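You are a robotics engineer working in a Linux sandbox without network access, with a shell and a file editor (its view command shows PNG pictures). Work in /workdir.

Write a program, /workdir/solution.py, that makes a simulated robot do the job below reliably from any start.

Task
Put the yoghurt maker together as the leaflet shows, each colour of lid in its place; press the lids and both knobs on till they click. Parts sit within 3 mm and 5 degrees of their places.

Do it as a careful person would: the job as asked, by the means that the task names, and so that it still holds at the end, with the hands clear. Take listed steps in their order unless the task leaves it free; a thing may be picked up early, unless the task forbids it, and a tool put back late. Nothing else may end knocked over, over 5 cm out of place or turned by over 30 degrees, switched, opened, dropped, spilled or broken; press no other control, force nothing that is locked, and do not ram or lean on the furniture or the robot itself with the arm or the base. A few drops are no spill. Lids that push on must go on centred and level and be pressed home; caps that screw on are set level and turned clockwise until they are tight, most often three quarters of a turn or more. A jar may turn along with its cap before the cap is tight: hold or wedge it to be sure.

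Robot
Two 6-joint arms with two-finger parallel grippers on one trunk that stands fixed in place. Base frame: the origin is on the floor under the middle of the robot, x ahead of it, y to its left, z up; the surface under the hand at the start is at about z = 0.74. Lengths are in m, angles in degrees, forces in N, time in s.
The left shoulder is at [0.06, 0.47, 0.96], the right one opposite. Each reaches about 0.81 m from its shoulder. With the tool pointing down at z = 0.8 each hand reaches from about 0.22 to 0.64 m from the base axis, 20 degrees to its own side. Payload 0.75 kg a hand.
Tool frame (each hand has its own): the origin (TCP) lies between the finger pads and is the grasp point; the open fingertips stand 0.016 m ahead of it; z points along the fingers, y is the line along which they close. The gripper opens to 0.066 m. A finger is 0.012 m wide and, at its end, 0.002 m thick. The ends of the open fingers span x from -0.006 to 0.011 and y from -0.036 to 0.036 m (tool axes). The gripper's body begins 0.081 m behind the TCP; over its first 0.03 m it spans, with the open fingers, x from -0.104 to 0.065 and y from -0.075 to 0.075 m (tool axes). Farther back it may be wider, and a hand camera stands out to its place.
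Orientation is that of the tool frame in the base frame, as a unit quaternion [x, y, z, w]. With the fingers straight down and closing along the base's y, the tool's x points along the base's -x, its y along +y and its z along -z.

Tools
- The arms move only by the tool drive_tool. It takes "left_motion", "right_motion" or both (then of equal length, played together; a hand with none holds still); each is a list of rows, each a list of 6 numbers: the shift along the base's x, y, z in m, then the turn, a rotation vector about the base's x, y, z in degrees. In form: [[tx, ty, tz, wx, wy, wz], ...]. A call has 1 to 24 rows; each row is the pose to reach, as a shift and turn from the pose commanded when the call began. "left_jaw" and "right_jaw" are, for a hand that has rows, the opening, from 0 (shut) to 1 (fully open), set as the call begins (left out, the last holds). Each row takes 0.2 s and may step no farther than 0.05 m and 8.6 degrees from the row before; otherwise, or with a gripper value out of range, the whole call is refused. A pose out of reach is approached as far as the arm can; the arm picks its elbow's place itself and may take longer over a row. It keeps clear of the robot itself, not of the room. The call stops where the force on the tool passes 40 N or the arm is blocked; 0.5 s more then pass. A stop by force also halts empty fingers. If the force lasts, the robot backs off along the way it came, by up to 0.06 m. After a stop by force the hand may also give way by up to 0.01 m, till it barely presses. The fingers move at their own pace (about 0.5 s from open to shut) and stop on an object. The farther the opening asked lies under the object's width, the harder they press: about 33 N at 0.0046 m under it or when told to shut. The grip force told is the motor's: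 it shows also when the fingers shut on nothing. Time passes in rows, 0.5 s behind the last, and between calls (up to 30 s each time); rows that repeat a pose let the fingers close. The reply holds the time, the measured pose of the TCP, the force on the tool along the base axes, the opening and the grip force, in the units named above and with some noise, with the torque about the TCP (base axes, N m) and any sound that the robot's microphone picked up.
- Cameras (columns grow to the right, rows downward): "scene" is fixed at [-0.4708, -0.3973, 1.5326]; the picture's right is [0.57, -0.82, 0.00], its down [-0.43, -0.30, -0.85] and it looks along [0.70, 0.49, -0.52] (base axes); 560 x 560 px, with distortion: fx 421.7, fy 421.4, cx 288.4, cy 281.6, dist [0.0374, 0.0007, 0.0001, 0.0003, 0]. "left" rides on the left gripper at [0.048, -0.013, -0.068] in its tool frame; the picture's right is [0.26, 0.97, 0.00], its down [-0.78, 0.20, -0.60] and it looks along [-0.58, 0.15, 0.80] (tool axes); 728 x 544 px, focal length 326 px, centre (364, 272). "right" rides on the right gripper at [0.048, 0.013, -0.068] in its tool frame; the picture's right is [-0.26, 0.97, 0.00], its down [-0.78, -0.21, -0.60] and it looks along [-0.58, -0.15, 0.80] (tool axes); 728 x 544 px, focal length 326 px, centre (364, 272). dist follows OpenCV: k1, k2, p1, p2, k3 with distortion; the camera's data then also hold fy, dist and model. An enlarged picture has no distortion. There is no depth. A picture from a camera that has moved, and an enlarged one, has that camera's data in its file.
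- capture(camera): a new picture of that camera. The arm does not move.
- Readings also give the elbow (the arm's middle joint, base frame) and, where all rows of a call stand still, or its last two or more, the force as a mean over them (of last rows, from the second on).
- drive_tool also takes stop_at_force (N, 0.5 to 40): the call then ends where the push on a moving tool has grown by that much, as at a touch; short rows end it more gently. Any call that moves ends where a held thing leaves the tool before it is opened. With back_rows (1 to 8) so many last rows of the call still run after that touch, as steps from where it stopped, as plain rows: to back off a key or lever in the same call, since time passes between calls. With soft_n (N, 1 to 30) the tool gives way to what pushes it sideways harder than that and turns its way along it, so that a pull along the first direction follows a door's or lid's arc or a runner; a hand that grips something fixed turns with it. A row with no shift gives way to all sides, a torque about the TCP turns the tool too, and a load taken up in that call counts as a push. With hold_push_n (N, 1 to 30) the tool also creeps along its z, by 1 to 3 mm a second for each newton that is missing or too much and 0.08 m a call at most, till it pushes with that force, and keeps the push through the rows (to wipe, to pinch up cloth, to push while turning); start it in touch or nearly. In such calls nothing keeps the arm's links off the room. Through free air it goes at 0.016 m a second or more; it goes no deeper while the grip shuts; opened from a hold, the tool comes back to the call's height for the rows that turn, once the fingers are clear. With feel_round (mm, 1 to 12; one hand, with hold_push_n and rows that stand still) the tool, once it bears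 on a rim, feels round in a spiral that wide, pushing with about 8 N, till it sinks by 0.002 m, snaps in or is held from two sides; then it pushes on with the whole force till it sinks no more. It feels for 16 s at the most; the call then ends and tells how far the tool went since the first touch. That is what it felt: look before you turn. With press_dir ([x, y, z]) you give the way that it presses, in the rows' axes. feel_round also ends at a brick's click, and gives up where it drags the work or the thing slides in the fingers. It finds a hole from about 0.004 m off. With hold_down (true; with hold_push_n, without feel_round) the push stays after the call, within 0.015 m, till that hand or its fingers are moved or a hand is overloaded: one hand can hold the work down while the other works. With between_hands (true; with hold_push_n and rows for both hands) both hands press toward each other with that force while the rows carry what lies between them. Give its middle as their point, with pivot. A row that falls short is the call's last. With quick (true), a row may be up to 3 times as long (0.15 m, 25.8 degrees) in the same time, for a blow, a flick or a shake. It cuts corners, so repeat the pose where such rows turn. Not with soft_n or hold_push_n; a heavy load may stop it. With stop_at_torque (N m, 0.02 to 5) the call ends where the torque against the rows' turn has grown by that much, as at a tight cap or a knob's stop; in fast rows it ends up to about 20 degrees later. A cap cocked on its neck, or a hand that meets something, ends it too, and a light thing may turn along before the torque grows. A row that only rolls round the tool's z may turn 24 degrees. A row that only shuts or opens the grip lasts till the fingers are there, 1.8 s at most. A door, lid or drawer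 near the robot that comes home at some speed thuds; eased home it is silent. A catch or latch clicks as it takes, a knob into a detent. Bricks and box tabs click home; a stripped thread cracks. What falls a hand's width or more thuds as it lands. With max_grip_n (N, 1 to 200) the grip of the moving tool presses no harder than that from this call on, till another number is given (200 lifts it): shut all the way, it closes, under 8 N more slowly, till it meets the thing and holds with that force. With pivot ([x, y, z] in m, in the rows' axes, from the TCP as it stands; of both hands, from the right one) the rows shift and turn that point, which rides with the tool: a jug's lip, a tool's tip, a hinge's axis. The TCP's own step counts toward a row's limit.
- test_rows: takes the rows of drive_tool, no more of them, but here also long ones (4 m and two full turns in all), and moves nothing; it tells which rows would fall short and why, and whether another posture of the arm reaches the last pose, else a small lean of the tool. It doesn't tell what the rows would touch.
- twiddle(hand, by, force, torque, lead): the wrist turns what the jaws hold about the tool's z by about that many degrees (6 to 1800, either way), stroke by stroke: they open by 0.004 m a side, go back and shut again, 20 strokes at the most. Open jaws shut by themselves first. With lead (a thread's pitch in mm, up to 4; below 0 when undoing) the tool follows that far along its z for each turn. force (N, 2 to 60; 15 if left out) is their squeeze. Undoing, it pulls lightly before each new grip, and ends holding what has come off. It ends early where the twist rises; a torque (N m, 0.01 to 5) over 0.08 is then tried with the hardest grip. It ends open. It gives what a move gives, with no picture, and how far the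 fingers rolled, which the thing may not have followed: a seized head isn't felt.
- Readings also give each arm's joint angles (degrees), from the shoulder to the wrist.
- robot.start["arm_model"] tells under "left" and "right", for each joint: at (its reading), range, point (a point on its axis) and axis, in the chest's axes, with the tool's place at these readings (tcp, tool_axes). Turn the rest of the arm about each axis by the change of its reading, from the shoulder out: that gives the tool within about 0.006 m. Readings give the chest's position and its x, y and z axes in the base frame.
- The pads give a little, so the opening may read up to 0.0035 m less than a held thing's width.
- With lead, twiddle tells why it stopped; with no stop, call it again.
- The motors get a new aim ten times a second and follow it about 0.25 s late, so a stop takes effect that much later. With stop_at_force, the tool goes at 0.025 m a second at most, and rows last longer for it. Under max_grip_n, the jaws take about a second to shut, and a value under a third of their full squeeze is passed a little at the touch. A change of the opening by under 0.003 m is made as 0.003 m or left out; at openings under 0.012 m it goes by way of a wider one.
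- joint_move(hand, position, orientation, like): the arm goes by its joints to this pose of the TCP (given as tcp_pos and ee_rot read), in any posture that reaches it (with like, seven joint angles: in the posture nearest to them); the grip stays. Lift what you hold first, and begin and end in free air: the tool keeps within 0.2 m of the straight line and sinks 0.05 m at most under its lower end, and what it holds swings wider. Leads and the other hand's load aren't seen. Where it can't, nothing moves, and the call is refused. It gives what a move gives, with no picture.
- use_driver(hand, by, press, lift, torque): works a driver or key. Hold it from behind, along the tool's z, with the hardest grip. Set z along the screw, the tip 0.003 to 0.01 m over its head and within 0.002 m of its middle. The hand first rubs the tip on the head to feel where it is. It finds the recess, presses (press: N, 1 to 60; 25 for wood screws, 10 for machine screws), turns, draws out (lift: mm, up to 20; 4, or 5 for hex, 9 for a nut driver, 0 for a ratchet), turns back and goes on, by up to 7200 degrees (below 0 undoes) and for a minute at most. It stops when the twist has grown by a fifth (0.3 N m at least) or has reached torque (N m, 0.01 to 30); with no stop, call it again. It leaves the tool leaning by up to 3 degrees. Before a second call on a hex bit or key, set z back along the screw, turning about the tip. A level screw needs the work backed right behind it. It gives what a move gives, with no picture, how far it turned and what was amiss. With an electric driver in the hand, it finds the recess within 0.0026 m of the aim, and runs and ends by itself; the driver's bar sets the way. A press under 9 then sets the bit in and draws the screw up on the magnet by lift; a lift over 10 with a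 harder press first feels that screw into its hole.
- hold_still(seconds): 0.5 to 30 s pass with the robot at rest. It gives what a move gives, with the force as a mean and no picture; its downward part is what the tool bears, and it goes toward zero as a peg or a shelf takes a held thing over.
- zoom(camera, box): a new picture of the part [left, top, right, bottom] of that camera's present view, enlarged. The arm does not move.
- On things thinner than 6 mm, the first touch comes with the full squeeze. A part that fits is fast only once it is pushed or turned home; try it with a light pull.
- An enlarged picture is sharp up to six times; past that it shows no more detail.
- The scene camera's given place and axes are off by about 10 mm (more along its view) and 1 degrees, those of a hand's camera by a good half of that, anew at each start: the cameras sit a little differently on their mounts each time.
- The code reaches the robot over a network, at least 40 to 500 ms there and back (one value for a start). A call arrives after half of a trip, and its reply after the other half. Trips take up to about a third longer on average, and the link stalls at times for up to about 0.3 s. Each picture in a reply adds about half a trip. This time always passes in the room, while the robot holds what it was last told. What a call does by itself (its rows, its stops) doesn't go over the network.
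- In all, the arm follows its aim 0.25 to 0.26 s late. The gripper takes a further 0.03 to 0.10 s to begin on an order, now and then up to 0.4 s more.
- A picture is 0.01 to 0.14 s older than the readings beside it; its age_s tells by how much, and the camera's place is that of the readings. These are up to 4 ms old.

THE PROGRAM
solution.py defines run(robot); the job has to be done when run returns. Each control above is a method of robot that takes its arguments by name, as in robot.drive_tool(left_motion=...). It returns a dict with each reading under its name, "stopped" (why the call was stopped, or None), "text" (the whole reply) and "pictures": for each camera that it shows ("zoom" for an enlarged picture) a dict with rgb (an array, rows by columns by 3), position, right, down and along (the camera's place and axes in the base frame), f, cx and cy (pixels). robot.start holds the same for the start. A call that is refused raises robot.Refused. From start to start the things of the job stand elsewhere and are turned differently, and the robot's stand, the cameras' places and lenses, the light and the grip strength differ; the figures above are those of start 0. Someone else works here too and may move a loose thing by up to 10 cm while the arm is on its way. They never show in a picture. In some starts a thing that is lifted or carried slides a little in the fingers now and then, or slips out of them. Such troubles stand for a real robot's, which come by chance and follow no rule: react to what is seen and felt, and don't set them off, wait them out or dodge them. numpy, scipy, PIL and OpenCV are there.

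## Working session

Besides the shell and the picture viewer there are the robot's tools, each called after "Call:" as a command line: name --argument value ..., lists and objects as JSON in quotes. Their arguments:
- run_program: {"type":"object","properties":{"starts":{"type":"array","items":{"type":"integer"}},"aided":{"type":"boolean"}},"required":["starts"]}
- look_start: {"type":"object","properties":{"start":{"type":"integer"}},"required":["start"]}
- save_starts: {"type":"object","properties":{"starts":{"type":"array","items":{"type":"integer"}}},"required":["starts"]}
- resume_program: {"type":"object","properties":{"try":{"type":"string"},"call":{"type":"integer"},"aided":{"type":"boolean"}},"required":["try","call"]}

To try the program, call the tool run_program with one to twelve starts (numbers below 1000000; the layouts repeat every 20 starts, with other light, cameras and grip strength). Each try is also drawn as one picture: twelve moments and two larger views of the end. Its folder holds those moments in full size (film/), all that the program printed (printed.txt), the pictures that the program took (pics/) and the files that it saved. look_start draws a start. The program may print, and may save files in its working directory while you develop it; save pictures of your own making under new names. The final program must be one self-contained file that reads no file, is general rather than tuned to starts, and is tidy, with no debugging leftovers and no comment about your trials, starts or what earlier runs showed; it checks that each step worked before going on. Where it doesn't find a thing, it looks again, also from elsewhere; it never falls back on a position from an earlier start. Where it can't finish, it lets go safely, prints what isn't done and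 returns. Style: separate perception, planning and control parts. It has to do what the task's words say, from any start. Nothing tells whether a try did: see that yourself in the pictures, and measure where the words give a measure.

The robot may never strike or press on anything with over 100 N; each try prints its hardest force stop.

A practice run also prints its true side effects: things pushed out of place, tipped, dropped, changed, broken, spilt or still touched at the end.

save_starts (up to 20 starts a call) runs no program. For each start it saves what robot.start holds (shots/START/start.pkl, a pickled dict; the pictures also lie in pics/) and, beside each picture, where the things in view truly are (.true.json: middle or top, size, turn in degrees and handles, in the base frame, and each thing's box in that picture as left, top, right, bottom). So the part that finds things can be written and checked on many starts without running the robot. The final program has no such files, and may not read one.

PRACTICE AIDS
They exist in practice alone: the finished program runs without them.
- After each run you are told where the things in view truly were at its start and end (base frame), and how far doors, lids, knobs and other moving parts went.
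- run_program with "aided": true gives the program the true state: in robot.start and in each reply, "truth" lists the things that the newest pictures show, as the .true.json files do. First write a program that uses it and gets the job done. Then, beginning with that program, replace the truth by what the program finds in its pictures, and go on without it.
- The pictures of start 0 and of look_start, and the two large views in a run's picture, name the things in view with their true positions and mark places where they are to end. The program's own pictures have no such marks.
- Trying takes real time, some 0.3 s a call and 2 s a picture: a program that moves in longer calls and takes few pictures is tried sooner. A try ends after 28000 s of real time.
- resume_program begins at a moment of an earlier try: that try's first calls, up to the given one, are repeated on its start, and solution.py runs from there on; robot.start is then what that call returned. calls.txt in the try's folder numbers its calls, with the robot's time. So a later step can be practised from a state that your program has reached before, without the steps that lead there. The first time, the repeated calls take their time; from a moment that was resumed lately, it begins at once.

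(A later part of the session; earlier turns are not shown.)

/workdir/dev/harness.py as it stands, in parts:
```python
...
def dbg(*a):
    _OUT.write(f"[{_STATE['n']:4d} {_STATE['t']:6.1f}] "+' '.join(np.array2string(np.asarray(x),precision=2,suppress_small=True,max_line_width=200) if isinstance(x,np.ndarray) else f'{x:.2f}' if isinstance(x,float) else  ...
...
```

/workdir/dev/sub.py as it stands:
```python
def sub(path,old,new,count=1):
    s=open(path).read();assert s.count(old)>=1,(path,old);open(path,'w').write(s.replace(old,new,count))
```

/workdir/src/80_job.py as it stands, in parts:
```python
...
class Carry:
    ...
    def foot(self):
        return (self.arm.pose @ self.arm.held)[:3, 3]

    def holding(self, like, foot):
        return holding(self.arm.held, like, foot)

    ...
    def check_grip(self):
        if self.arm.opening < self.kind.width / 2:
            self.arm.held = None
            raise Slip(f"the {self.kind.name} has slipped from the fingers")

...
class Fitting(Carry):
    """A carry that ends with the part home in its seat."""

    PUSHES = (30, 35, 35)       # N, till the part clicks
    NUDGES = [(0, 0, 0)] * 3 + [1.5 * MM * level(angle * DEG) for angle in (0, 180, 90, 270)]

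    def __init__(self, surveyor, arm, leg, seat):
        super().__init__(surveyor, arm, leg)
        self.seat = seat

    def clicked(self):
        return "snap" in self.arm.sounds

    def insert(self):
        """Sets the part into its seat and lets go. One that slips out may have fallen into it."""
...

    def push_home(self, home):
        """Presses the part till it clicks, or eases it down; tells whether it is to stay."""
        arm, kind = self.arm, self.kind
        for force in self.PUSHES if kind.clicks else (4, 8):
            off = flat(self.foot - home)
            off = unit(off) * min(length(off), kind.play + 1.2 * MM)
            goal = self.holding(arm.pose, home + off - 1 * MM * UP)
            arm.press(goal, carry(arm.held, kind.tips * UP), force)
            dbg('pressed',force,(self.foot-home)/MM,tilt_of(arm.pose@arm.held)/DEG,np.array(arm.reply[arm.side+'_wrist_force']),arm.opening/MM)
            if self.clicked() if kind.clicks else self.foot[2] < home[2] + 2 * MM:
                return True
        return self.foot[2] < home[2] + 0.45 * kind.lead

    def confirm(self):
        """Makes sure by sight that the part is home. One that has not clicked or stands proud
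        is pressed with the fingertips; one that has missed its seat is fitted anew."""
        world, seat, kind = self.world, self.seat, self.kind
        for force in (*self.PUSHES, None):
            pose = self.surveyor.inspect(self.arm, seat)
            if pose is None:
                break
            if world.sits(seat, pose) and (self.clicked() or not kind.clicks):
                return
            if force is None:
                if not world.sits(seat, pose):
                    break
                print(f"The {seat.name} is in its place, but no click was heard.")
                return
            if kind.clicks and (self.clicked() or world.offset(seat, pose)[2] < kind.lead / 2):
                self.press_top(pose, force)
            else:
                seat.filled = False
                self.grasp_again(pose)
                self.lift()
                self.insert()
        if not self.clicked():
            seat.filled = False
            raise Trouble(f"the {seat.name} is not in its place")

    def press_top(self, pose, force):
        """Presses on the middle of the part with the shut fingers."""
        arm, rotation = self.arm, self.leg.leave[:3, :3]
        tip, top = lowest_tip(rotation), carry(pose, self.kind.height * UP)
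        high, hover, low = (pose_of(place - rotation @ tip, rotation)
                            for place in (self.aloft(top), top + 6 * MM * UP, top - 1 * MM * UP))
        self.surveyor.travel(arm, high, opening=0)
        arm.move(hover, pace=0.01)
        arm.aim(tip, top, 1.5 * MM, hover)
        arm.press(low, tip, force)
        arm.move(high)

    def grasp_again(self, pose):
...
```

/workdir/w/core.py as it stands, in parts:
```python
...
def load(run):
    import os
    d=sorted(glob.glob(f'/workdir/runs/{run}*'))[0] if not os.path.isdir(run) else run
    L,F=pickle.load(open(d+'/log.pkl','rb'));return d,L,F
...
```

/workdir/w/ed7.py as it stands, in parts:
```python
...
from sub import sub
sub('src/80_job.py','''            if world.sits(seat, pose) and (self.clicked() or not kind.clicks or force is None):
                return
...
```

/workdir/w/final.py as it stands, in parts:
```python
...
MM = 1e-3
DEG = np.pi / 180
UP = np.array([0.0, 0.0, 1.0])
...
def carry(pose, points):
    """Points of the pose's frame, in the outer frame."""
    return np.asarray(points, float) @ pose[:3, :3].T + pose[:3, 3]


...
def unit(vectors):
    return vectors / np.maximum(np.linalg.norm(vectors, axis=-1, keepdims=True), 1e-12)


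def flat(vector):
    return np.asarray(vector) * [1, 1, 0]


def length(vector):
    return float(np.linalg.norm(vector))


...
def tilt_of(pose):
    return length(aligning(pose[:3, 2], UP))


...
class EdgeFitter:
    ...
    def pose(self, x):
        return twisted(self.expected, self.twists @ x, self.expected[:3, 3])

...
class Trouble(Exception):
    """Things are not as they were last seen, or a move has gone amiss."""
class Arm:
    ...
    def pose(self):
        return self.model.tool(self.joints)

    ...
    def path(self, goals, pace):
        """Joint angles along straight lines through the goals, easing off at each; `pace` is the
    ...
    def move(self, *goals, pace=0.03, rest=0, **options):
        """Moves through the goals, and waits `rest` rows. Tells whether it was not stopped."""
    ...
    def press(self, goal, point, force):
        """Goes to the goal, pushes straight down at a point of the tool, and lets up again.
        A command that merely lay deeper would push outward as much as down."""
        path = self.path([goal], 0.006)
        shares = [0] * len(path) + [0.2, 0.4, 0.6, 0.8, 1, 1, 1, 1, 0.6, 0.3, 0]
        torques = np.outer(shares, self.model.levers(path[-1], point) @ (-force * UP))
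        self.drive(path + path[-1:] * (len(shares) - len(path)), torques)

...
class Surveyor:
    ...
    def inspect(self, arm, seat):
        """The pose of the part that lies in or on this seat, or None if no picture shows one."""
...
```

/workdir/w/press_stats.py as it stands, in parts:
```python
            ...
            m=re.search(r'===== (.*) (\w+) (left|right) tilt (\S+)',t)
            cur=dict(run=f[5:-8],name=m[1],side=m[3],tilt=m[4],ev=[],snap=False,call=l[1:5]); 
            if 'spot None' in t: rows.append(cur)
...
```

```bash
cd /workdir && sed -i "s/^            cur=dict(run/            if not m: cur=None; continue\n            cur=dict(run/" w/press_stats.py && python w/press_stats.py 18; grep -h '=====' runs/018*/log.txt | head -3
```

```text
lid 210 [((('30', True),), 210)]
  tilt 0.0 n 26 first press z [-10.7  -7.8  -1.4  -0.1   0.1]
  tilt 4.0 n 34 first press z [-18.2 -13.1  -0.8   0.1   2.6]
  tilt 8.0 n 27 first press z [-19.7 -12.8  -3.    0.2   3. ]
  tilt 12.0 n 36 first press z [-10.3  -6.8  -0.7   0.2   0.4]
  tilt 16.0 n 17 first press z [-21.6 -18.6  -0.9   0.4   1.2]
  tilt 20.0 n 30 first press z [-16.  -11.7  -0.7   0.6   5.1]
  tilt 24.0 n 26 first press z [-20.5 -13.4  -0.8   0.3   0.7]
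  tilt 28.0 n 9 first press z [-9.8 -8.2 -0.8  0.9  1.3]
  tilt 32.0 n 3 first press z [-0.4 -0.3 -0.2  0.2  0.2]
  tilt 36.0 n 1 first press z [-1.2 -1.2 -1.2 -1.2 -1.2]
  tilt 40.0 n 1 first press z [-11.9 -11.9 -11.9 -11.9 -11.9]
timer 39 [((('30', True),), 37), ((('30', False), ('35', False), ('35', False)), 2)]
  tilt 4.0 n 16 first press z [-5.  -3.2 -1.6 -0.6  0.3]
  tilt 8.0 n 12 first press z [-4.4 -4.3 -2.2 -0.3 -0.1]
  tilt 12.0 n 3 first press z [-3.6 -3.  -0.8 -0.6 -0.6]
  tilt 16.0 n 5 first press z [-2.5 -2.5 -1.5 -0.3 -0. ]
  tilt 24.0 n 2 first press z [-0.6 -0.5 -0.5 -0.4 -0.4]
  tilt 179.98 n 1 first press z [-0.9 -0.9 -0.9 -0.9 -0.9]
dome knob 30 [((('30', True),), 30)]
  tilt 0.0 n 4 first press z [-1.2 -1.1 -0.8 -0.7 -0.7]
  tilt 4.0 n 3 first press z [-0.9 -0.9 -0.7 -0.6 -0.6]
  tilt 8.0 n 2 first press z [-0.7 -0.7 -0.5 -0.3 -0.2]
  tilt 12.0 n 4 first press z [-0.7 -0.7 -0.6 -0.5 -0.5]
  tilt 24.0 n 13 first press z [-1.2 -1.  -0.7 -0.3  0.5]
  tilt 28.0 n 4 first press z [-0.7 -0.6 -0.5 -0.4 -0.4]
[ 100  195.8] ===== timer knob right tilt 4.00 from [277.66 -98.11 744.97] spot None
[ 122  261.2] ===== jar 7 right tilt 179.98 from [ 418.88 -166.63  745.59] spot [ 0.28 -0.1   0.74]
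[ 136  285.1] ===== jar 7 left tilt 12.00 from [279.93 -98.66 744.22] spot None
```

```bash
cd /workdir && cat > w/ps2.py <<'E'
import pickle,glob,re,numpy as np
from collections import defaultdict
rows=pickle.load(open('w/press.pkl','rb'))
D=defaultdict(list)
for r in rows:
    if r['name'].startswith('lid') and r['ev']:
        z=[e[1][2] for e in r['ev'] if e[0] not in 'du']
        if z: D[r['run']].append(f"{r['side'][0]}{float(r['tilt']):.0f}:{z[0]:.0f}")
for k,v in D.items():
    g=[float(l.split()[-1]) for l in open(f'runs/{k}/log.txt') if ' gripped ' in l]
    print(k,round(np.median(g),1),' '.join(v))
E
python w/ps2.py; grep -h ' pressed ' runs/01[2-7]*/log.txt | awk '{for(i=1;i<=NF;i++) if($i=="pressed") print $(i+1)}' | sort | uniq -c
```

```text
019_start14 33.0 l20:-0 l24:-0 l12:0 l4:0 l0:-0 l0:-0 l0:0
019_start15 30.9 r16:-22 r28:-8 r12:-9 r0:-11 r0:-7 r24:-9 r8:3
019_start16 27.8 r24:-1 l12:-0 r8:-3 r20:-16 r4:-18 l4:-0 r20:-13
019_start17 26.0 l0:-2 l4:-1 l0:-7 l0:-2 l0:-10 l12:-3 l4:-3
019_start18 33.0 r28:-1 l20:-1 r24:-1 r12:-5 r8:-4 l8:-9 r20:0
019_start19 30.9 l20:-7 r12:-6 l8:-6 l4:-11 r8:-3 l4:-1 l4:-4
020_start13 31.8 r24:-0 l16:0 r20:0 r8:0 r4:3 l0:-1 r20:-3
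021_start20 28.9 l20:5 r20:1 l16:-0 l16:-1 r16:0 l16:-1 l16:-0
021_start21 33.0 l12:-1 r12:0 l12:-0 r24:-1 r8:-0 l12:-1 l12:-0
021_start22 33.0 r24:-0 l16:0 r20:-0 r8:0 r4:0 l4:1 r20:-1
021_start23 29.1 l12:-3 r12:-5 l12:0 l12:0 r8:-3 l12:-1 l12:-1
021_start33 33.1 r24:0 l16:-1 r20:1 r8:0 r4:-1 l4:-1 r20:-0
021_start35 31.1 r16:-21 r28:-10 r12:-1 r0:-1 r0:-5 r24:-1 r8:-13
021_start36 32.8 r24:-2 l12:-0 r8:3 r20:-2 r4:-5 l8:-0 r20:-2
021_start37 33.0 l0:-1 l4:-1 l0:-0 l0:-0 l0:-0 l12:-0 l4:-0
022_start24 32.9 r32:-0 l24:1 r28:1 r16:-0 r12:-1 l12:0 r24:-0
022_start25 33.0 r36:-1 l20:-0 r28:-2 r16:-17 r8:-0 l20:-13 r20:-0
022_start26 29.9 r32:-0 l20:-6 r24:-6 r12:-1 r8:-9 l8:-0 r20:-12
022_start27 32.9 l4:-3 l16:-0 l4:-0 l4:0 l4:-1 l24:-0 l4:-0
022_start28 28.9 r24:-5 r8:-3 l4:-9 l0:-8 r8:-0 l0:-0 l0:-2
022_start29 33.0 l28:1 l24:-2 l20:1 l12:0 l4:-2 l0:-3 l4:0
022_start30 31.0 r40:-12 r28:-5 r24:-20 l24:-0 r20:-9 r12:-7 r8:-0
022_start31 30.0 l24:-18 r20:-5 l12:-7 l4:-2 r16:-7 l0:-1 l0:-7
025_start32 33.0 l16:-7 r20:-1 l4:-0 l0:-6 r16:-5 l0:-1 l4:-0
025_start34 28.0 l20:-0 l24:-1 l12:-10 l4:-7 l4:-15 l0:-1 l0:-6
025_start38 32.9 r28:1 l20:-1 r24:-20 r12:-4 r8:-13 l8:-7 r20:0
025_start39 32.8 l20:-0 r12:-3 l8:-18 l4:-15 r8:-20 l4:-6 l4:-5
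025_start41 33.2 l12:-0 r12:-6 l12:-9 r24:-0 r8:-10 l12:-0 r24:-8
025_start44 33.0 r32:0 l24:0 r28:-0 r16:1 r12:-0 l12:-0 r24:1
025_start56 31.1 r24:-6 l12:-5 r8:-4 l8:-0 r4:-1 l4:-14 r20:-9
     46 30
     41 4
      2 8
      7 [
      1 [11.11
      1 [11.4
```

```bash
cd /workdir && cat dev/sub.py | head -20; python - <<'E'
p='src/80_job.py'; s=open(p).read()
old=s[s.index('    def push_home(self, home):'):s.index('    def confirm(self):')]
new='''    def push_home(self, home):
        """Eases the part down or, if it is to click, presses a little harder each time till it
        does. Fingers that slide on it would squeeze it out, so that ends the pressing too.
        Tells whether the part is to stay."""
        arm, kind = self.arm, self.kind
        for force in self.PUSHES if kind.clicks else (4, 8):
            off = flat(self.foot - home)
            off = unit(off) * min(length(off), kind.play + 1.2 * MM)
            goal = self.holding(arm.pose, home + off - 1 * MM * UP)
            arm.press(goal, carry(arm.held, kind.tips * UP), force)
            dbg('pressed',force,(self.foot-home)/MM,tilt_of(arm.pose@arm.held)/DEG,np.array(arm.reply[arm.side+'_wrist_force']),arm.opening/MM)
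            self.check_grip()
            if self.clicked() or self.foot[2] < home[2] + (-3 if kind.clicks else 2) * MM:
                return True
        return self.foot[2] < home[2] + 0.45 * kind.lead

'''
s=s.replace(old,new)
s=s.replace('''    PUSHES = (30, 35, 35)       # N, till the part clicks
''','''    PUSHES = (10, 13, 16, 19, 22, 25, 28, 31, 35)   # N, through the grip
    TOP_PUSHES = (25, 30, 35)                       # N, with the fingertips
''').replace("for force in (*self.PUSHES, None):","for force in (*self.TOP_PUSHES, None):")
open(p,'w').write(s)
E
dev/build.sh
```

```text
def sub(path,old,new,count=1):
    s=open(path).read();assert s.count(old)>=1,(path,old);open(path,'w').write(s.replace(old,new,count))
2427 solution.py
```

Call:
run_program --starts '[110,30,15,39,38,31,25,16]' --aided true

```text
start 110: the program ran to its end; ended at 961 s after 586 calls; force stops 0; side effects: none; picture: runs/030_start110/film.png
truly, at the start (base frame, m): yoghurt maker middle [0.51, -0.021, 0.768], turned -95.0 degrees; stoneware jar middle [0.59, -0.34, 0.777], turned 180.0 degrees; stoneware jar middle [0.59, -0.41, 0.777], turned 180.0 degrees; stoneware jar middle [0.52, -0.34, 0.777], turned 180.0 degrees; stoneware jar middle [0.52, -0.41, 0.777], turned 180.0 degrees; stoneware jar middle [0.59, -0.27, 0.777], turned 180.0 degrees; stoneware jar middle [0.52, -0.27, 0.777], turned 180.0 degrees; stoneware jar middle [0.733, -0.331, 0.771], turned 168.0 degrees; yoghurt maker dome middle [0.481, 0.329, 0.775], turned 90.0 degrees; jar lid middle [0.45, -0.34, 0.752], turned 180.0 degrees; jar lid middle [0.38, -0.27, 0.752], turned 180.0 degrees; jar lid middle [0.45, -0.41, 0.752], turned 180.0 degrees; jar lid middle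 [0.38, -0.34, 0.752], turned 180.0 degrees; jar lid middle [0.45, -0.2, 0.752], turned 180.0 degrees; jar lid middle [0.45, -0.27, 0.752], turned 180.0 degrees; jar lid middle [0.38, -0.41, 0.752], turned 180.0 degrees
truly, at the end (base frame, m): yoghurt maker middle [0.51, -0.021, 0.768], turned -95.0 degrees; stoneware jar middle [0.525, -0.088, 0.801], turned -166.0 degrees; stoneware jar middle [0.479, 0.014, 0.801], turned -175.0 degrees; stoneware jar middle [0.532, -0.023, 0.801], turned -164.0 degrees; stoneware jar middle [0.585, -0.06, 0.801], turned -162.0 degrees; stoneware jar middle [0.473, -0.05, 0.801], turned -166.0 degrees; stoneware jar middle [0.537, 0.042, 0.801], turned -133.0 degrees; yoghurt maker dome middle [0.533, -0.023, 0.823], turned 115.0 degrees; jar lid middle [0.532, -0.023, 0.828], turned -140.0 degrees; jar lid middle [0.525, -0.088, 0.828], turned -179.0 degrees; jar lid middle [0.585, -0.06, 0.828], turned -116.0 degrees; jar lid middle [0.479, 0.014, 0.828], turned -141.0 degrees; jar lid middle [0.537, 0.042, 0.828], turned -120.0 degrees; jar lid middle [0.59, 0.004, 0.828], turned 143.0 degrees; jar lid middle [0.473, -0.05, 0.828], turned -158.0 degrees; timer knob middle [0.409, -0.012, 0.779], turned 157.0 degrees
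Looking again: the lid has gone from its place.
The yoghurt maker is put together.

start 30: the program ran to its end; ended at 911 s after 555 calls; force stops 0; side effects: none; picture: runs/030_start30/film.png
truly, at the start (base frame, m): yoghurt maker middle [0.51, -0.021, 0.768], turned -95.0 degrees; stoneware jar middle [0.59, -0.34, 0.777], turned 180.0 degrees; stoneware jar middle [0.59, -0.41, 0.777], turned 180.0 degrees; stoneware jar middle [0.52, -0.34, 0.777], turned 180.0 degrees; stoneware jar middle [0.52, -0.41, 0.777], turned 180.0 degrees; stoneware jar middle [0.59, -0.27, 0.777], turned 180.0 degrees; stoneware jar middle [0.52, -0.27, 0.777], turned 180.0 degrees; stoneware jar middle [0.733, -0.331, 0.771], turned 168.0 degrees; yoghurt maker dome middle [0.481, 0.329, 0.775], turned 90.0 degrees; jar lid middle [0.45, -0.34, 0.752], turned 180.0 degrees; jar lid middle [0.38, -0.27, 0.752], turned 180.0 degrees; jar lid middle [0.45, -0.41, 0.752], turned 180.0 degrees; jar lid middle [0.38, -0.34, 0.752], turned 180.0 degrees; jar lid middle [0.45, -0.2, 0.752], turned 180.0 degrees; jar lid middle [0.45, -0.27, 0.752], turned 180.0 degrees; jar lid middle [0.38, -0.41, 0.752], turned 180.0 degrees
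truly, at the end (base frame, m): yoghurt maker middle [0.51, -0.021, 0.768], turned -95.0 degrees; stoneware jar middle [0.533, -0.023, 0.801], turned -162.0 degrees; stoneware jar middle [0.585, -0.06, 0.801], turned -161.0 degrees; stoneware jar middle [0.526, -0.088, 0.801], turned -168.0 degrees; stoneware jar middle [0.479, 0.014, 0.801], turned -172.0 degrees; stoneware jar middle [0.538, 0.042, 0.801], turned -129.0 degrees; stoneware jar middle [0.472, -0.05, 0.801], turned -169.0 degrees; stoneware jar middle [0.591, 0.004, 0.801], turned -160.0 degrees; yoghurt maker dome middle [0.533, -0.023, 0.823], turned 110.0 degrees; jar lid middle [0.533, -0.023, 0.828], turned -142.0 degrees; jar lid middle [0.526, -0.088, 0.828], turned -173.0 degrees; jar lid middle [0.585, -0.06, 0.828], turned -115.0 degrees; jar lid middle [0.479, 0.014, 0.828], turned -141.0 degrees; jar lid middle [0.538, 0.042, 0.828], turned -119.0 degrees; jar lid middle [0.591, 0.004, 0.828], turned 135.0 degrees; jar lid middle [0.472, -0.05, 0.828], turned -160.0 degrees
The yoghurt maker is put together.

start 15: the program ran to its end; ended at 1107 s after 567 calls; force stops 0; side effects: none; picture: runs/030_start15/film.png
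truly, at the start (base frame, m): yoghurt maker middle [0.405, 0.019, 0.768], turned -89.0 degrees; stoneware jar middle [0.49, -0.29, 0.777], turned -180.0 degrees; stoneware jar middle [0.49, -0.36, 0.777], turned -180.0 degrees; stoneware jar middle [0.42, -0.29, 0.777], turned -180.0 degrees; stoneware jar middle [0.42, -0.36, 0.777], turned -180.0 degrees; stoneware jar middle [0.49, -0.22, 0.777], turned -180.0 degrees; stoneware jar middle [0.42, -0.22, 0.777], turned -180.0 degrees; stoneware jar middle [0.635, -0.364, 0.771], turned -179.0 degrees; yoghurt maker dome middle [0.362, 0.251, 0.775], turned 86.0 degrees; jar lid middle [0.35, -0.29, 0.752], turned -180.0 degrees; jar lid middle [0.28, -0.22, 0.752], turned 180.0 degrees; jar lid middle [0.35, -0.36, 0.752], turned -180.0 degrees; jar lid middle [0.28, -0.29, 0.752], turned 180.0 degrees; jar lid middle [0.35, -0.15, 0.752], turned -180.0 degrees; jar lid middle [0.35, -0.22, 0.752], turned -180.0 degrees; jar lid middle [0.28, -0.36, 0.752], turned -180.0 degrees
truly, at the end (base frame, m): yoghurt maker middle [0.405, 0.019, 0.768], turned -89.0 degrees; stoneware jar middle [0.37, 0.05, 0.801], turned -155.0 degrees; stoneware jar middle [0.426, 0.084, 0.801], turned -117.0 degrees; stoneware jar middle [0.427, 0.019, 0.801], turned 179.0 degrees; stoneware jar middle [0.483, 0.052, 0.801], turned -121.0 degrees; stoneware jar middle [0.371, -0.015, 0.801], turned 157.0 degrees; stoneware jar middle [0.429, -0.047, 0.801], turned -166.0 degrees; stoneware jar middle [0.485, -0.012, 0.801], turned -142.0 degrees; yoghurt maker dome middle [0.427, 0.019, 0.823], turned 74.0 degrees; jar lid middle [0.427, 0.019, 0.828], turned -170.0 degrees; jar lid middle [0.426, 0.084, 0.828], turned 138.0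 degrees; jar lid middle [0.485, -0.012, 0.828], turned 159.0 degrees; jar lid middle [0.37, 0.05, 0.828], turned -172.0 degrees; jar lid middle [0.429, -0.047, 0.828], turned -178.0 degrees; jar lid middle [0.483, 0.052, 0.828], turned 154.0 degrees; jar lid middle [0.371, -0.015, 0.828], turned -174.0 degrees
The yoghurt maker is put together.

start 39: the program ran to its end; ended at 1121 s after 654 calls; force stops 0; side effects: none; picture: runs/030_start39/film.png
truly, at the start (base frame, m): yoghurt maker middle [0.429, 0.049, 0.768], turned -89.0 degrees; stoneware jar middle [0.54, -0.29, 0.777], turned 180.0 degrees; stoneware jar middle [0.54, -0.36, 0.777], turned 180.0 degrees; stoneware jar middle [0.47, -0.29, 0.777], turned 180.0 degrees; stoneware jar middle [0.47, -0.36, 0.777], turned 180.0 degrees; stoneware jar middle [0.54, -0.22, 0.777], turned 180.0 degrees; stoneware jar middle [0.47, -0.22, 0.777], turned 180.0 degrees; stoneware jar middle [0.61, -0.342, 0.771], turned -174.0 degrees; yoghurt maker dome middle [0.459, 0.339, 0.775], turned 104.0 degrees; jar lid middle [0.4, -0.29, 0.752], turned 180.0 degrees; jar lid middle [0.33, -0.22, 0.752], turned 180.0 degrees; jar lid middle [0.4, -0.36, 0.752], turned 180.0 degrees; jar lid middle [0.33, -0.29, 0.752], turned 180.0 degrees; jar lid middle [0.4, -0.15, 0.752], turned 180.0 degrees; jar lid middle [0.4, -0.22, 0.752], turned 180.0 degrees; jar lid middle [0.33, -0.36, 0.752], turned 180.0 degrees
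truly, at the end (base frame, m): yoghurt maker middle [0.43, 0.047, 0.768], turned -88.0 degrees; stoneware jar middle [0.452, 0.047, 0.801], turned -148.0 degrees; stoneware jar middle [0.509, 0.017, 0.801], turned -158.0 degrees; stoneware jar middle [0.449, 0.113, 0.801], turned -133.0 degrees; stoneware jar middle [0.394, 0.079, 0.801], turned -136.0 degrees; stoneware jar middle [0.397, 0.013, 0.801], turned -176.0 degrees; stoneware jar middle [0.507, 0.081, 0.801], turned -141.0 degrees; stoneware jar middle [0.454, -0.017, 0.801], turned -138.0 degrees; yoghurt maker dome middle [0.453, 0.048, 0.823], turned 77.0 degrees; jar lid middle [0.452, 0.047, 0.828], turned -113.0 degrees; jar lid middle [0.449, 0.113, 0.828], turned -140.0 degrees; jar lid middle [0.397, 0.013, 0.828], turned -154.0 degrees; jar lid middle [0.394, 0.079, 0.828], turned -128.0 degrees; jar lid middle [0.454, -0.017, 0.828], turned 173.0 degrees; jar lid middle [0.507, 0.081, 0.828], turned -133.0 degrees; jar lid middle [0.509, 0.017, 0.828], turned -123.0 degrees
The yoghurt maker is put together.

start 38: the program ran to its end; ended at 1214 s after 670 calls; force stops 0; side effects: none; picture: runs/030_start38/film.png
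truly, at the start (base frame, m): yoghurt maker middle [0.47, 0.024, 0.768], turned -92.0 degrees; stoneware jar middle [0.54, -0.29, 0.777], turned 180.0 degrees; stoneware jar middle [0.54, -0.36, 0.777], turned 180.0 degrees; stoneware jar middle [0.47, -0.29, 0.777], turned 180.0 degrees; stoneware jar middle [0.47, -0.36, 0.777], turned 180.0 degrees; stoneware jar middle [0.54, -0.22, 0.777], turned 180.0 degrees; stoneware jar middle [0.47, -0.22, 0.777], turned 180.0 degrees; stoneware jar middle [0.696, -0.34, 0.771], turned -46.0 degrees; yoghurt maker dome middle [0.452, 0.272, 0.775], turned 15.0 degrees; jar lid middle [0.4, -0.29, 0.752], turned 180.0 degrees; jar lid middle [0.33, -0.22, 0.752], turned 180.0 degrees; jar lid middle [0.4, -0.36, 0.752], turned 180.0 degrees; jar lid middle [0.33, -0.29, 0.752], turned 180.0 degrees; jar lid middle [0.4, -0.15, 0.752], turned 180.0 degrees; jar lid middle [0.4, -0.22, 0.752], turned 180.0 degrees; jar lid middle [0.33, -0.36, 0.752], turned 180.0 degrees
truly, at the end (base frame, m): yoghurt maker middle [0.47, 0.024, 0.768], turned -92.0 degrees; stoneware jar middle [0.436, 0.057, 0.801], turned -152.0 degrees; stoneware jar middle [0.492, 0.023, 0.801], turned -170.0 degrees; stoneware jar middle [0.434, -0.008, 0.801], turned -177.0 degrees; stoneware jar middle [0.49, -0.042, 0.801], turned -162.0 degrees; stoneware jar middle [0.493, 0.089, 0.801], turned -140.0 degrees; stoneware jar middle [0.549, 0.054, 0.801], turned -145.0 degrees; stoneware jar middle [0.547, -0.011, 0.801], turned -10.0 degrees; yoghurt maker dome middle [0.493, 0.024, 0.823], turned -4.0 degrees; jar lid middle [0.492, 0.023, 0.828], turned -133.0 degrees; jar lid middle [0.493, 0.089, 0.828], turned -131.0 degrees; jar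 lid middle [0.547, -0.011, 0.828], turned -106.0 degrees; jar lid middle [0.436, 0.057, 0.828], turned -124.0 degrees; jar lid middle [0.49, -0.042, 0.828], turned -177.0 degrees; jar lid middle [0.549, 0.054, 0.828], turned -113.0 degrees; jar lid middle [0.434, -0.008, 0.828], turned -163.0 degrees
Looking again: the jar has slipped from the fingers.
The yoghurt maker is put together.

start 31: the program ran to its end; ended at 1549 s after 765 calls; force stops 0; side effects: none; picture: runs/030_start31/film.png
truly, at the start (base frame, m): yoghurt maker middle [0.461, 0.075, 0.768], turned -91.0 degrees; stoneware jar middle [0.54, -0.24, 0.777], turned -180.0 degrees; stoneware jar middle [0.54, -0.31, 0.777], turned -180.0 degrees; stoneware jar middle [0.47, -0.24, 0.777], turned -180.0 degrees; stoneware jar middle [0.47, -0.31, 0.777], turned -180.0 degrees; stoneware jar middle [0.54, -0.17, 0.777], turned -180.0 degrees; stoneware jar middle [0.47, -0.17, 0.777], turned -180.0 degrees; stoneware jar middle [0.54, -0.1, 0.777], turned -180.0 degrees; yoghurt maker dome middle [0.463, 0.328, 0.775], turned -83.0 degrees; jar lid middle [0.4, -0.24, 0.752], turned -180.0 degrees; jar lid middle [0.33, -0.17, 0.752], turned 180.0 degrees; jar lid middle [0.4, -0.31, 0.752], turned -180.0 degrees; jar lid middle [0.33, -0.24, 0.752], turned 180.0 degrees; jar lid middle [0.4, -0.1, 0.752], turned -180.0 degrees; jar lid middle [0.4, -0.17, 0.752], turned -180.0 degrees; jar lid middle [0.33, -0.31, 0.752], turned 180.0 degrees
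truly, at the end (base frame, m): yoghurt maker middle [0.461, 0.075, 0.768], turned -91.0 degrees; stoneware jar middle [0.54, 0.106, 0.801], turned -142.0 degrees; stoneware jar middle [0.483, 0.075, 0.801], turned -104.0 degrees; stoneware jar middle [0.539, 0.042, 0.801], turned -144.0 degrees; stoneware jar middle [0.482, 0.009, 0.801], turned -152.0 degrees; stoneware jar middle [0.483, 0.14, 0.801], turned -113.0 degrees; stoneware jar middle [0.427, 0.109, 0.801], turned -132.0 degrees; stoneware jar middle [0.426, 0.043, 0.801], turned 162.0 degrees; yoghurt maker dome middle [0.483, 0.074, 0.823], turned -106.0 degrees; jar lid middle [0.483, 0.075, 0.828], turned -120.0 degrees; jar lid middle [0.483, 0.14, 0.828], turned -140.0 degrees; jar lid middle [0.426, 0.043, 0.828], turned -139.0 degrees; jar lid middle [0.427, 0.109, 0.828], turned -143.0 degrees; jar lid middle [0.482, 0.009, 0.828], turned -179.0 degrees; jar lid middle [0.54, 0.106, 0.828], turned -135.0 degrees; jar lid middle [0.539, 0.042, 0.828], turned -135.0 degrees
Looking again: the jar has gone from its place.
Looking again: the jar has slipped from the fingers.
The yoghurt maker is put together.

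start 25: the program ran to its end; ended at 1206 s after 649 calls; force stops 0; side effects: none; picture: runs/030_start25/film.png
truly, at the start (base frame, m): yoghurt maker middle [0.493, 0.017, 0.768], turned -78.0 degrees; stoneware jar middle [0.59, -0.34, 0.777], turned 180.0 degrees; stoneware jar middle [0.59, -0.41, 0.777], turned 180.0 degrees; stoneware jar middle [0.52, -0.34, 0.777], turned 180.0 degrees; stoneware jar middle [0.52, -0.41, 0.777], turned 180.0 degrees; stoneware jar middle [0.59, -0.27, 0.777], turned 180.0 degrees; stoneware jar middle [0.52, -0.27, 0.777], turned 180.0 degrees; stoneware jar middle [0.59, -0.2, 0.777], turned 180.0 degrees; yoghurt maker dome middle [0.481, 0.318, 0.775], turned -73.0 degrees; jar lid middle [0.45, -0.34, 0.752], turned 180.0 degrees; jar lid middle [0.38, -0.27, 0.752], turned 180.0 degrees; jar lid middle [0.45, -0.41, 0.752], turned 180.0 degrees; jar lid middle [0.38, -0.34, 0.752], turned 180.0 degrees; jar lid middle [0.45, -0.2, 0.752], turned 180.0 degrees; jar lid middle [0.45, -0.27, 0.752], turned 180.0 degrees; jar lid middle [0.38, -0.41, 0.752], turned 180.0 degrees
truly, at the end (base frame, m): yoghurt maker middle [0.493, 0.017, 0.768], turned -78.0 degrees; stoneware jar middle [0.527, -0.043, 0.801], turned -142.0 degrees; stoneware jar middle [0.514, 0.021, 0.801], turned -142.0 degrees; stoneware jar middle [0.453, 0.041, 0.801], turned -141.0 degrees; stoneware jar middle [0.501, 0.084, 0.801], turned -132.0 degrees; stoneware jar middle [0.466, -0.023, 0.801], turned -163.0 degrees; stoneware jar middle [0.576, 0.001, 0.801], turned -135.0 degrees; stoneware jar middle [0.562, 0.065, 0.801], turned -146.0 degrees; yoghurt maker dome middle [0.515, 0.022, 0.823],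 turned -97.0 degrees; jar lid middle [0.514, 0.021, 0.828], turned -128.0 degrees; jar lid middle [0.501, 0.084, 0.828], turned -125.0 degrees; jar lid middle [0.576, 0.001, 0.828], turned -98.0 degrees; jar lid middle [0.453, 0.041, 0.828], turned -113.0 degrees; jar lid middle [0.527, -0.043, 0.828], turned -172.0 degrees; jar lid middle [0.562, 0.065, 0.828], turned -130.0 degrees; jar lid middle [0.466, -0.023, 0.828], turned -157.0 degrees
Looking again: the jar has slipped from the fingers.
The yoghurt maker is put together.

start 16: the program ran to its end; ended at 1092 s after 606 calls; force stops 0; side effects: none; picture: runs/030_start16/film.png
truly, at the start (base frame, m): yoghurt maker middle [0.448, 0.035, 0.768], turned -90.0 degrees; stoneware jar middle [0.54, -0.29, 0.777], turned 180.0 degrees; stoneware jar middle [0.54, -0.36, 0.777], turned 180.0 degrees; stoneware jar middle [0.47, -0.29, 0.777], turned 180.0 degrees; stoneware jar middle [0.47, -0.36, 0.777], turned 180.0 degrees; stoneware jar middle [0.54, -0.22, 0.777], turned 180.0 degrees; stoneware jar middle [0.47, -0.22, 0.777], turned 180.0 degrees; stoneware jar middle [0.672, -0.41, 0.771], turned -67.0 degrees; yoghurt maker dome middle [0.446, 0.286, 0.775], turned -68.0 degrees; jar lid middle [0.4, -0.29, 0.752], turned 180.0 degrees; jar lid middle [0.33, -0.22, 0.752], turned 180.0 degrees; jar lid middle [0.4, -0.36, 0.752], turned 180.0 degrees; jar lid middle [0.33, -0.29, 0.752], turned 180.0 degrees; jar lid middle [0.4, -0.15, 0.752], turned 180.0 degrees; jar lid middle [0.4, -0.22, 0.752], turned 180.0 degrees; jar lid middle [0.33, -0.36, 0.752], turned 180.0 degrees
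truly, at the end (base frame, m): yoghurt maker middle [0.447, 0.035, 0.768], turned -89.0 degrees; stoneware jar middle [0.468, 0.1, 0.801], turned -130.0 degrees; stoneware jar middle [0.413, 0.067, 0.801], turned -137.0 degrees; stoneware jar middle [0.469, 0.035, 0.801], turned -150.0 degrees; stoneware jar middle [0.47, -0.03, 0.801], turned -160.0 degrees; stoneware jar middle [0.413, 0.001, 0.801], turned 169.0 degrees; stoneware jar middle [0.525, 0.067, 0.801], turned -145.0 degrees; stoneware jar middle [0.525, 0.004, 0.801], turned -26.0 degrees; yoghurt maker dome middle [0.469, 0.035, 0.823], turned -90.0 degrees; jar lid middle [0.469, 0.035, 0.828], turned -141.0 degrees; jar lid middle [0.468, 0.1, 0.828], turned -141.0 degrees; jar lid middle [0.525, 0.004, 0.828], turned 172.0 degrees; jar lid middle [0.413, 0.067, 0.828], turned -131.0 degrees; jar lid middle [0.47, -0.03, 0.828], turned 172.0 degrees; jar lid middle [0.525, 0.067, 0.828], turned -134.0 degrees; jar lid middle [0.413, 0.001, 0.828], turned -176.0 degrees
The yoghurt maker is put together.
```

```bash
cd /workdir; python w/press_stats.py 30 >/dev/null; cat > w/ps3.py <<'E'
import pickle,numpy as np
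from collections import defaultdict
rows=pickle.load(open('w/press.pkl','rb'))
for kind in ('lid','timer','dome knob'):
    D=defaultdict(list);print(kind)
    for r in rows:
        if r['name'].startswith(kind) and r['ev']:
            P=[e for e in r['ev'] if e[0] not in 'du']
            if P: D[r['run']].append(f"{r['side'][0]}{float(r['tilt']):.0f}:{P[-1][0]}N{'' if P[-1][2] else '?'}/{P[-1][1][2]:.1f}")
    for k,v in D.items(): print('  ',k,' '.join(v))
E
python w/ps3.py; grep -A32 '===== lid of jar 2' runs/030_start110/log.txt | cut -c1-170 | head -70
```

```text
lid
   030_start110 r40:25N/-12.7 r28:16N/0.4 r24:19N/-1.2 l24:16N/-0.3 r20:16N/-0.2 r12:13N/0.2 r8:16N/0.3
   030_start15 r16:19N/-0.3 r28:19N/-0.3 r12:13N/-0.0 r0:16N/-0.5 r0:16N/-0.3 r24:10N/0.2 r8:22N/-0.7
   030_start16 r24:16N/0.4 l12:10N/0.2 r8:16N/-0.2 r20:22N/-0.1 r4:13N/-0.1 l4:13N/-0.3 r20:19N/-0.8
   030_start25 r36:22N/-1.1 l20:16N/-0.6 r28:19N/0.1 r16:13N/-0.6 r8:19N/-0.4 l20:19N/-1.0 r20:19N/0.5
   030_start30 r40:16N/0.5 r28:13N/0.7 r24:13N/0.9 l24:16N/-0.2 r20:16N/-0.0 r12:16N/0.6 r8:10N/0.3
   030_start31 l24:16N/-0.4 r20:19N/-0.5 l12:13N/-0.5 l4:13N/-0.3 r16:13N/0.2 l0:16N/-0.7 l0:13N/-0.3
   030_start38 r28:22N/-1.3 l20:19N/-0.3 r24:16N/-0.2 r12:19N/-0.5 r8:16N/-0.4 l8:13N/-0.6 r20:10N/1.0
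   030_start39 l20:22N/0.1 r12:19N/-0.7 l8:19N/-0.6 l4:19N/-0.4 r8:22N/-3.1 l4:13N/-0.8 l4:16N/-0.1
timer
   030_start110 r8:19N/-1.1
   030_start15 r4:19N/-0.8
   030_start16 r8:22N/-2.6
   030_start25 r4:16N/-0.2
   030_start30 r8:19N/-0.9
   030_start31 r16:19N/-0.5
   030_start38 r8:35N?/-2.0
   030_start39 r8:16N/-0.6
dome knob
   030_start110 r24:16N/-0.2
   030_start15 r12:22N/-0.8
   030_start16 r24:19N/-0.7
   030_start25 r28:19N/-0.7
   030_start30 r24:19N/-0.2
   030_start31 l8:19N/-1.0
   030_start38 r24:13N/-0.9
   030_start39 r24:19N/-1.0
[ 289  463.5] ===== lid of jar 2 yellow right tilt 40.00 from [ 453.33 -267.14  746.93] spot None
[ 291  470.8] sighted 0.95 155 [1.14 0.88 0.18] 747.12 yellow
[ 291  470.8] mind 0.67 244
[ 292  473.2] above [-2.37  0.02  1.84]
[ 294  475.5] down [-1.35 -4.15  1.19]
[ 298  478.7] settled [ 1.51 -0.57  1.28]
[ 299  480.2] gripped 48.00 32.90
[ 302  485.4] held 0.99 132 [ 0.43 -0.07 -0.68 -0.09  0.61  0.  ] 48.00
[ 302  485.4] base 0.71 596 [-0.24 -0.22 -0.02 -0.02 -0.02 -0.03]
[ 302  485.4] under 0.00 0 [0. 0. 0.]
[ 305  489.9] hover [ 0.24  0.57 13.74]
[ 305  489.9] aimed [ 0.24  0.57 13.74] 0.18
[ 306  490.9] dipped [0.01 0.01 8.3 ] 0.45 [-0.2  0.4  3.2]
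[ 307  493.9] urged [0.21 0.03 2.66] 0.68 [10.3  7.9  0.1]
[ 308  496.9] pressed 10 [0.69 0.67 1.58] 0.29 [6.3 4.4 0.9] 47.80
[ 309  499.9] pressed 13 [0.88 0.71 1.85] 0.22 [6.7 5.9 1.9] 47.80
[ 310  502.9] pressed 16 [1.45 1.69 1.86] 0.22 [-11.5  -9.8   3.5] 47.80
[ 311  505.9] pressed 19 [ 1.04  1.53 -0.12] 0.35 [8.4 6.3 3. ] 47.80
[ 312  508.9] pressed 22 [ 0.08  0.85 -0.83] 0.19 [6.5 6.1 3.2] 47.80
[ 313  511.9]    >> drive_tool ['heard: snap']
[ 313  511.9] pressed 25 [ -2.12  -0.48 -12.73] 1.48 [-9.  -8.4 -0.2] 46.30
[ 317  517.0] base 0.66 672 [-0.11  0.42 -0.3   0.03 -0.02  0.1 ]
[ 317  517.0] seated snap 0.71 76 [ 0.61  0.78 -0.98] 0.15 yellow True
[ 317  517.0] ===== lid of jar 7 blue right tilt 28.00 from [ 454.39 -407.19  746.72] spot None
[ 321  531.3] sighted 0.89 179 [0.66 0.43 0.91] 747.63 blue
[ 321  531.3] mind 0.00 0
[ 322  533.2] above [-0.26  0.4   1.93]
[ 323  534.5] down [-1.26  0.46  1.35]
[ 331  541.3] settled [-0.22 -0.5   0.76]
[ 332  542.8] gripped 47.50 32.60
[ 335  549.0] held 0.89 130 [-0.4   0.   -0.11 -0.21  0.23 -0.  ] 47.50
[ 335  549.0] base 0.67 572 [ 0.1  -0.11  0.2   0.01 -0.14 -0.11]
[ 335  549.0] under 0.00 0 [0. 0. 0.]
```

```bash
cd /workdir && grep -A34 '===== timer' runs/030_start38/log.txt | cut -c1-170 | head -50; grep -h -A14 'pressed 35' runs/02[1-5]*/log.txt | cut -c1-150 | head -40; sed -n '/^def fit_seated/,/^def fit_in_play/p' src/33_find_parts.py
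```

```text
[  62  122.6] ===== timer knob black right tilt 8.00 from [ 327.89 -151.12  745.3 ] spot None
[  65  140.6] sighted 0.76 103 [1.07 0.39 0.2 ] 745.50 black
[  65  140.6] mind 0.75 436
[  66  143.1] above [-1.6  -1.65  2.74]
[  68  145.7] down [1.11 1.98 3.12]
[  70  148.3] settled [-1.   -0.35  1.38]
[  71  149.4] gripped 26.90 32.70
[  74  153.8] held 0.72 68 [ 0.86  0.03 -0.37 -0.17  0.45  0.  ] 26.90
[  74  153.8] base 0.82 726 [ 0.07  0.4   0.09 -0.01  0.07  0.01]
[  78  159.9] hover [-0.56  0.77 13.7 ]
[  80  162.1] aimed [ 1.04  2.08 14.85] 0.24
[  81  163.2] dipped [-0.17  0.18  5.63] 0.56 [-4.1 -5.6  2.7]
[  82  166.6] pressed 10 [0.65 1.03 1.32] 0.14 [-2.3 -6.1  2.8] 26.90
[  83  169.8] pressed 13 [0.82 1.22 1.15] 0.35 [5.6 8.9 4.2] 26.90
[  84  172.9] pressed 16 [0.86 1.01 1.18] 0.16 [ -6.8 -12.4   3.3] 26.90
[  85  176.1] pressed 19 [ 0.98  1.13 -2.08] 0.27 [-2.2 -4.2  6.8] 26.70
[  86  179.3] pressed 22 [ 0.82  1.   -2.1 ] 0.15 [4.9 9.  4.9] 26.70
[  87  182.5] pressed 25 [ 0.51  0.39 -1.96] 0.29 [-1.6 -1.4  2.8] 26.70
[  88  185.7] pressed 28 [ 0.82  0.51 -2.  ] 0.09 [3.9 8.1 3.3] 26.70
[  89  188.8] pressed 31 [ 0.62  0.25 -2.  ] 0.03 [-1.  -2.   2.6] 26.70
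[  90  192.0] pressed 35 [ 0.58  0.32 -2.02] 0.29 [ 7.9 12.6  3.7] 26.70
[  94  196.4] base 0.83 1114 [-0.04 -0.18 -0.12 -0.    0.06 -0.06]
[  94  196.4] seated  0.84 74 [0.39 0.17 0.59] 0.97 black True
[  98  205.4]    >> drive_tool ['heard: snap']
[ 101  208.4] base 0.81 1102 [-0.12  0.15 -0.1  -0.01  0.07  0.02]
[ 101  208.4] seated snap 0.77 62 [-0.09 -0.03  0.23] 0.61 black True
[ 101  208.4] ===== jar 7 terracotta right tilt 28.00 from [ 692.39 -343.67  740.47] spot None
[ 103  215.7] sighted 0.81 215 [ 0.71 -1.89 -1.12] 739.35 terracotta
[ 103  215.7] mind 0.00 0
[ 104  217.9] above [-1.3  -1.02 -0.62]
[ 105  220.2] down [-2.75  0.3  -2.16]
[ 109  224.8] settled [ 1.03 -0.26 -0.87]
[ 110  226.4] gripped 45.10 32.60
[ 113  232.2] held 0.77 212 [-0.45 -0.39  0.2   0.26  0.06 -0.  ] 45.00
[ 113  232.2] base 0.87 646 [-0.17 -0.52 -0.34 -0.05 -0.01  0.02]
[  84  165.9] pressed 35 [-0.06 -1.52  0.15] 0.73 [ -6.5 -10.   -1.7] 26.90
[  85  169.0] pressed 35 [-0.13 -1.18 -1.93] 0.40 [-3.5 -6.7 -0.6] 26.90
[  89  173.4] base 0.84 1262 [-0.39 -0.25  0.02 -0.02  0.02  0.57]
[  89  173.4] seated  1.00 19 [ 0.02  0.17 -0.05] 0.23 None True
[  89  173.4] perched  1.00 18 [-0.48 -1.09  6.97] 1.08 None False
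[  91  177.6] base 0.80 731 [-0.39  0.84  0.26 -0.01  0.02 -0.01]
[  91  177.6] seated  0.82 98 [0.32 0.48 0.63] 0.34 black True
[  95  187.8]    >> drive_tool ['heard: snap']
[  98  190.8] base 0.84 1227 [-0.12 -0.98  0.04 -0.03  0.05 -0.01]
[  98  190.8] seated snap 1.00 29 [-0.07  0.13 -0.18] 0.66 None True
[  98  190.8] perched snap 1.00 28 [-0.58 -1.2   6.78] 1.40 None False
[ 100  195.1] base 0.80 714 [ 0.14  0.87 -0.04  0.    0.01  0.01]
[ 100  195.1] seated snap 0.81 96 [ 0.19  0.37 -0.43] 0.35 black True
[ 100  195.1] ===== jar 7 terracotta right tilt 28.00 from [ 691.29 -343.82  741.04] spot None
[ 102  202.2] sighted 0.82 218 [ 1.61 -1.64 -1.49] 739.55 terracotta
[ 102  202.2] mind 0.00 0
def fit_seated(view, kind, home, screens):
    """Fit of a part that may sit a little high, askew or off the middle of its seat."""
    twists = freedom(home, home, [1.5 * MM, 1.5 * MM, 2 * MM], [2 * DEG, 2 * DEG, 0])
    return EdgeFitter(view, kind.shape, standing(home), twists, screens, spacing=3).fit(2)


def fit_in_play(view, kind, home, screens):
```

```bash
cd /workdir && python - <<'E'
import sys; sys.path.insert(0,'dev')
from sub import sub
p='src/80_job.py'
sub(p,'''    PUSHES = (10, 13, 16, 19, 22, 25, 28, 31, 35)   # N, through the grip
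    TOP_PUSHES = (25, 30, 35)                       # N, with the fingertips
''','''    PUSHES = (13, 16, 19)           # N, as much as the grip passes on without sliding
    TOP_PUSHES = (20, 25, 30, 35)   # N, with the fingertips
''')
sub(p,"for force in (*self.TOP_PUSHES, None):","for tries_left in (3, 2, 1, 0):")
sub(p,"            if force is None:\n","            if not tries_left:\n")
sub(p,"self.press_top(pose, force)","self.press_top(pose)")
sub(p,'''    def press_top(self, pose, force):
        """Presses on the middle of the part with the shut fingers."""
''','''    def press_top(self, pose):
        """Presses on the middle of the part with the shut fingers, harder till it clicks."""
''')
sub(p,'''        arm.press(low, tip, force)
        arm.move(high)
''','''        dbg('tip',(carry(arm.pose,tip)-top)/MM)
        for force in self.TOP_PUSHES:
            arm.press(low, tip, force)
            dbg('topped',force,(carry(arm.pose,tip)-top)/MM,np.array(arm.reply[arm.side+'_wrist_force']))
            if self.clicked():
                break
        arm.move(high)
''')
sub(p,'''            seat.filled = False
            raise Trouble(f"the {seat.name} is not in its place")
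''','''            seat.filled = False
            if seat.under and self.surveyor.inspect(self.arm, seat.under) is None:
                seat.under.filled = False
            raise Trouble(f"the {seat.name} is not in its place")
''')
E
echo 'Fitting.PUSHES = (7,)' > exp/top.py; dev/build.sh exp/top.py
```

```text
2435 solution.py
```

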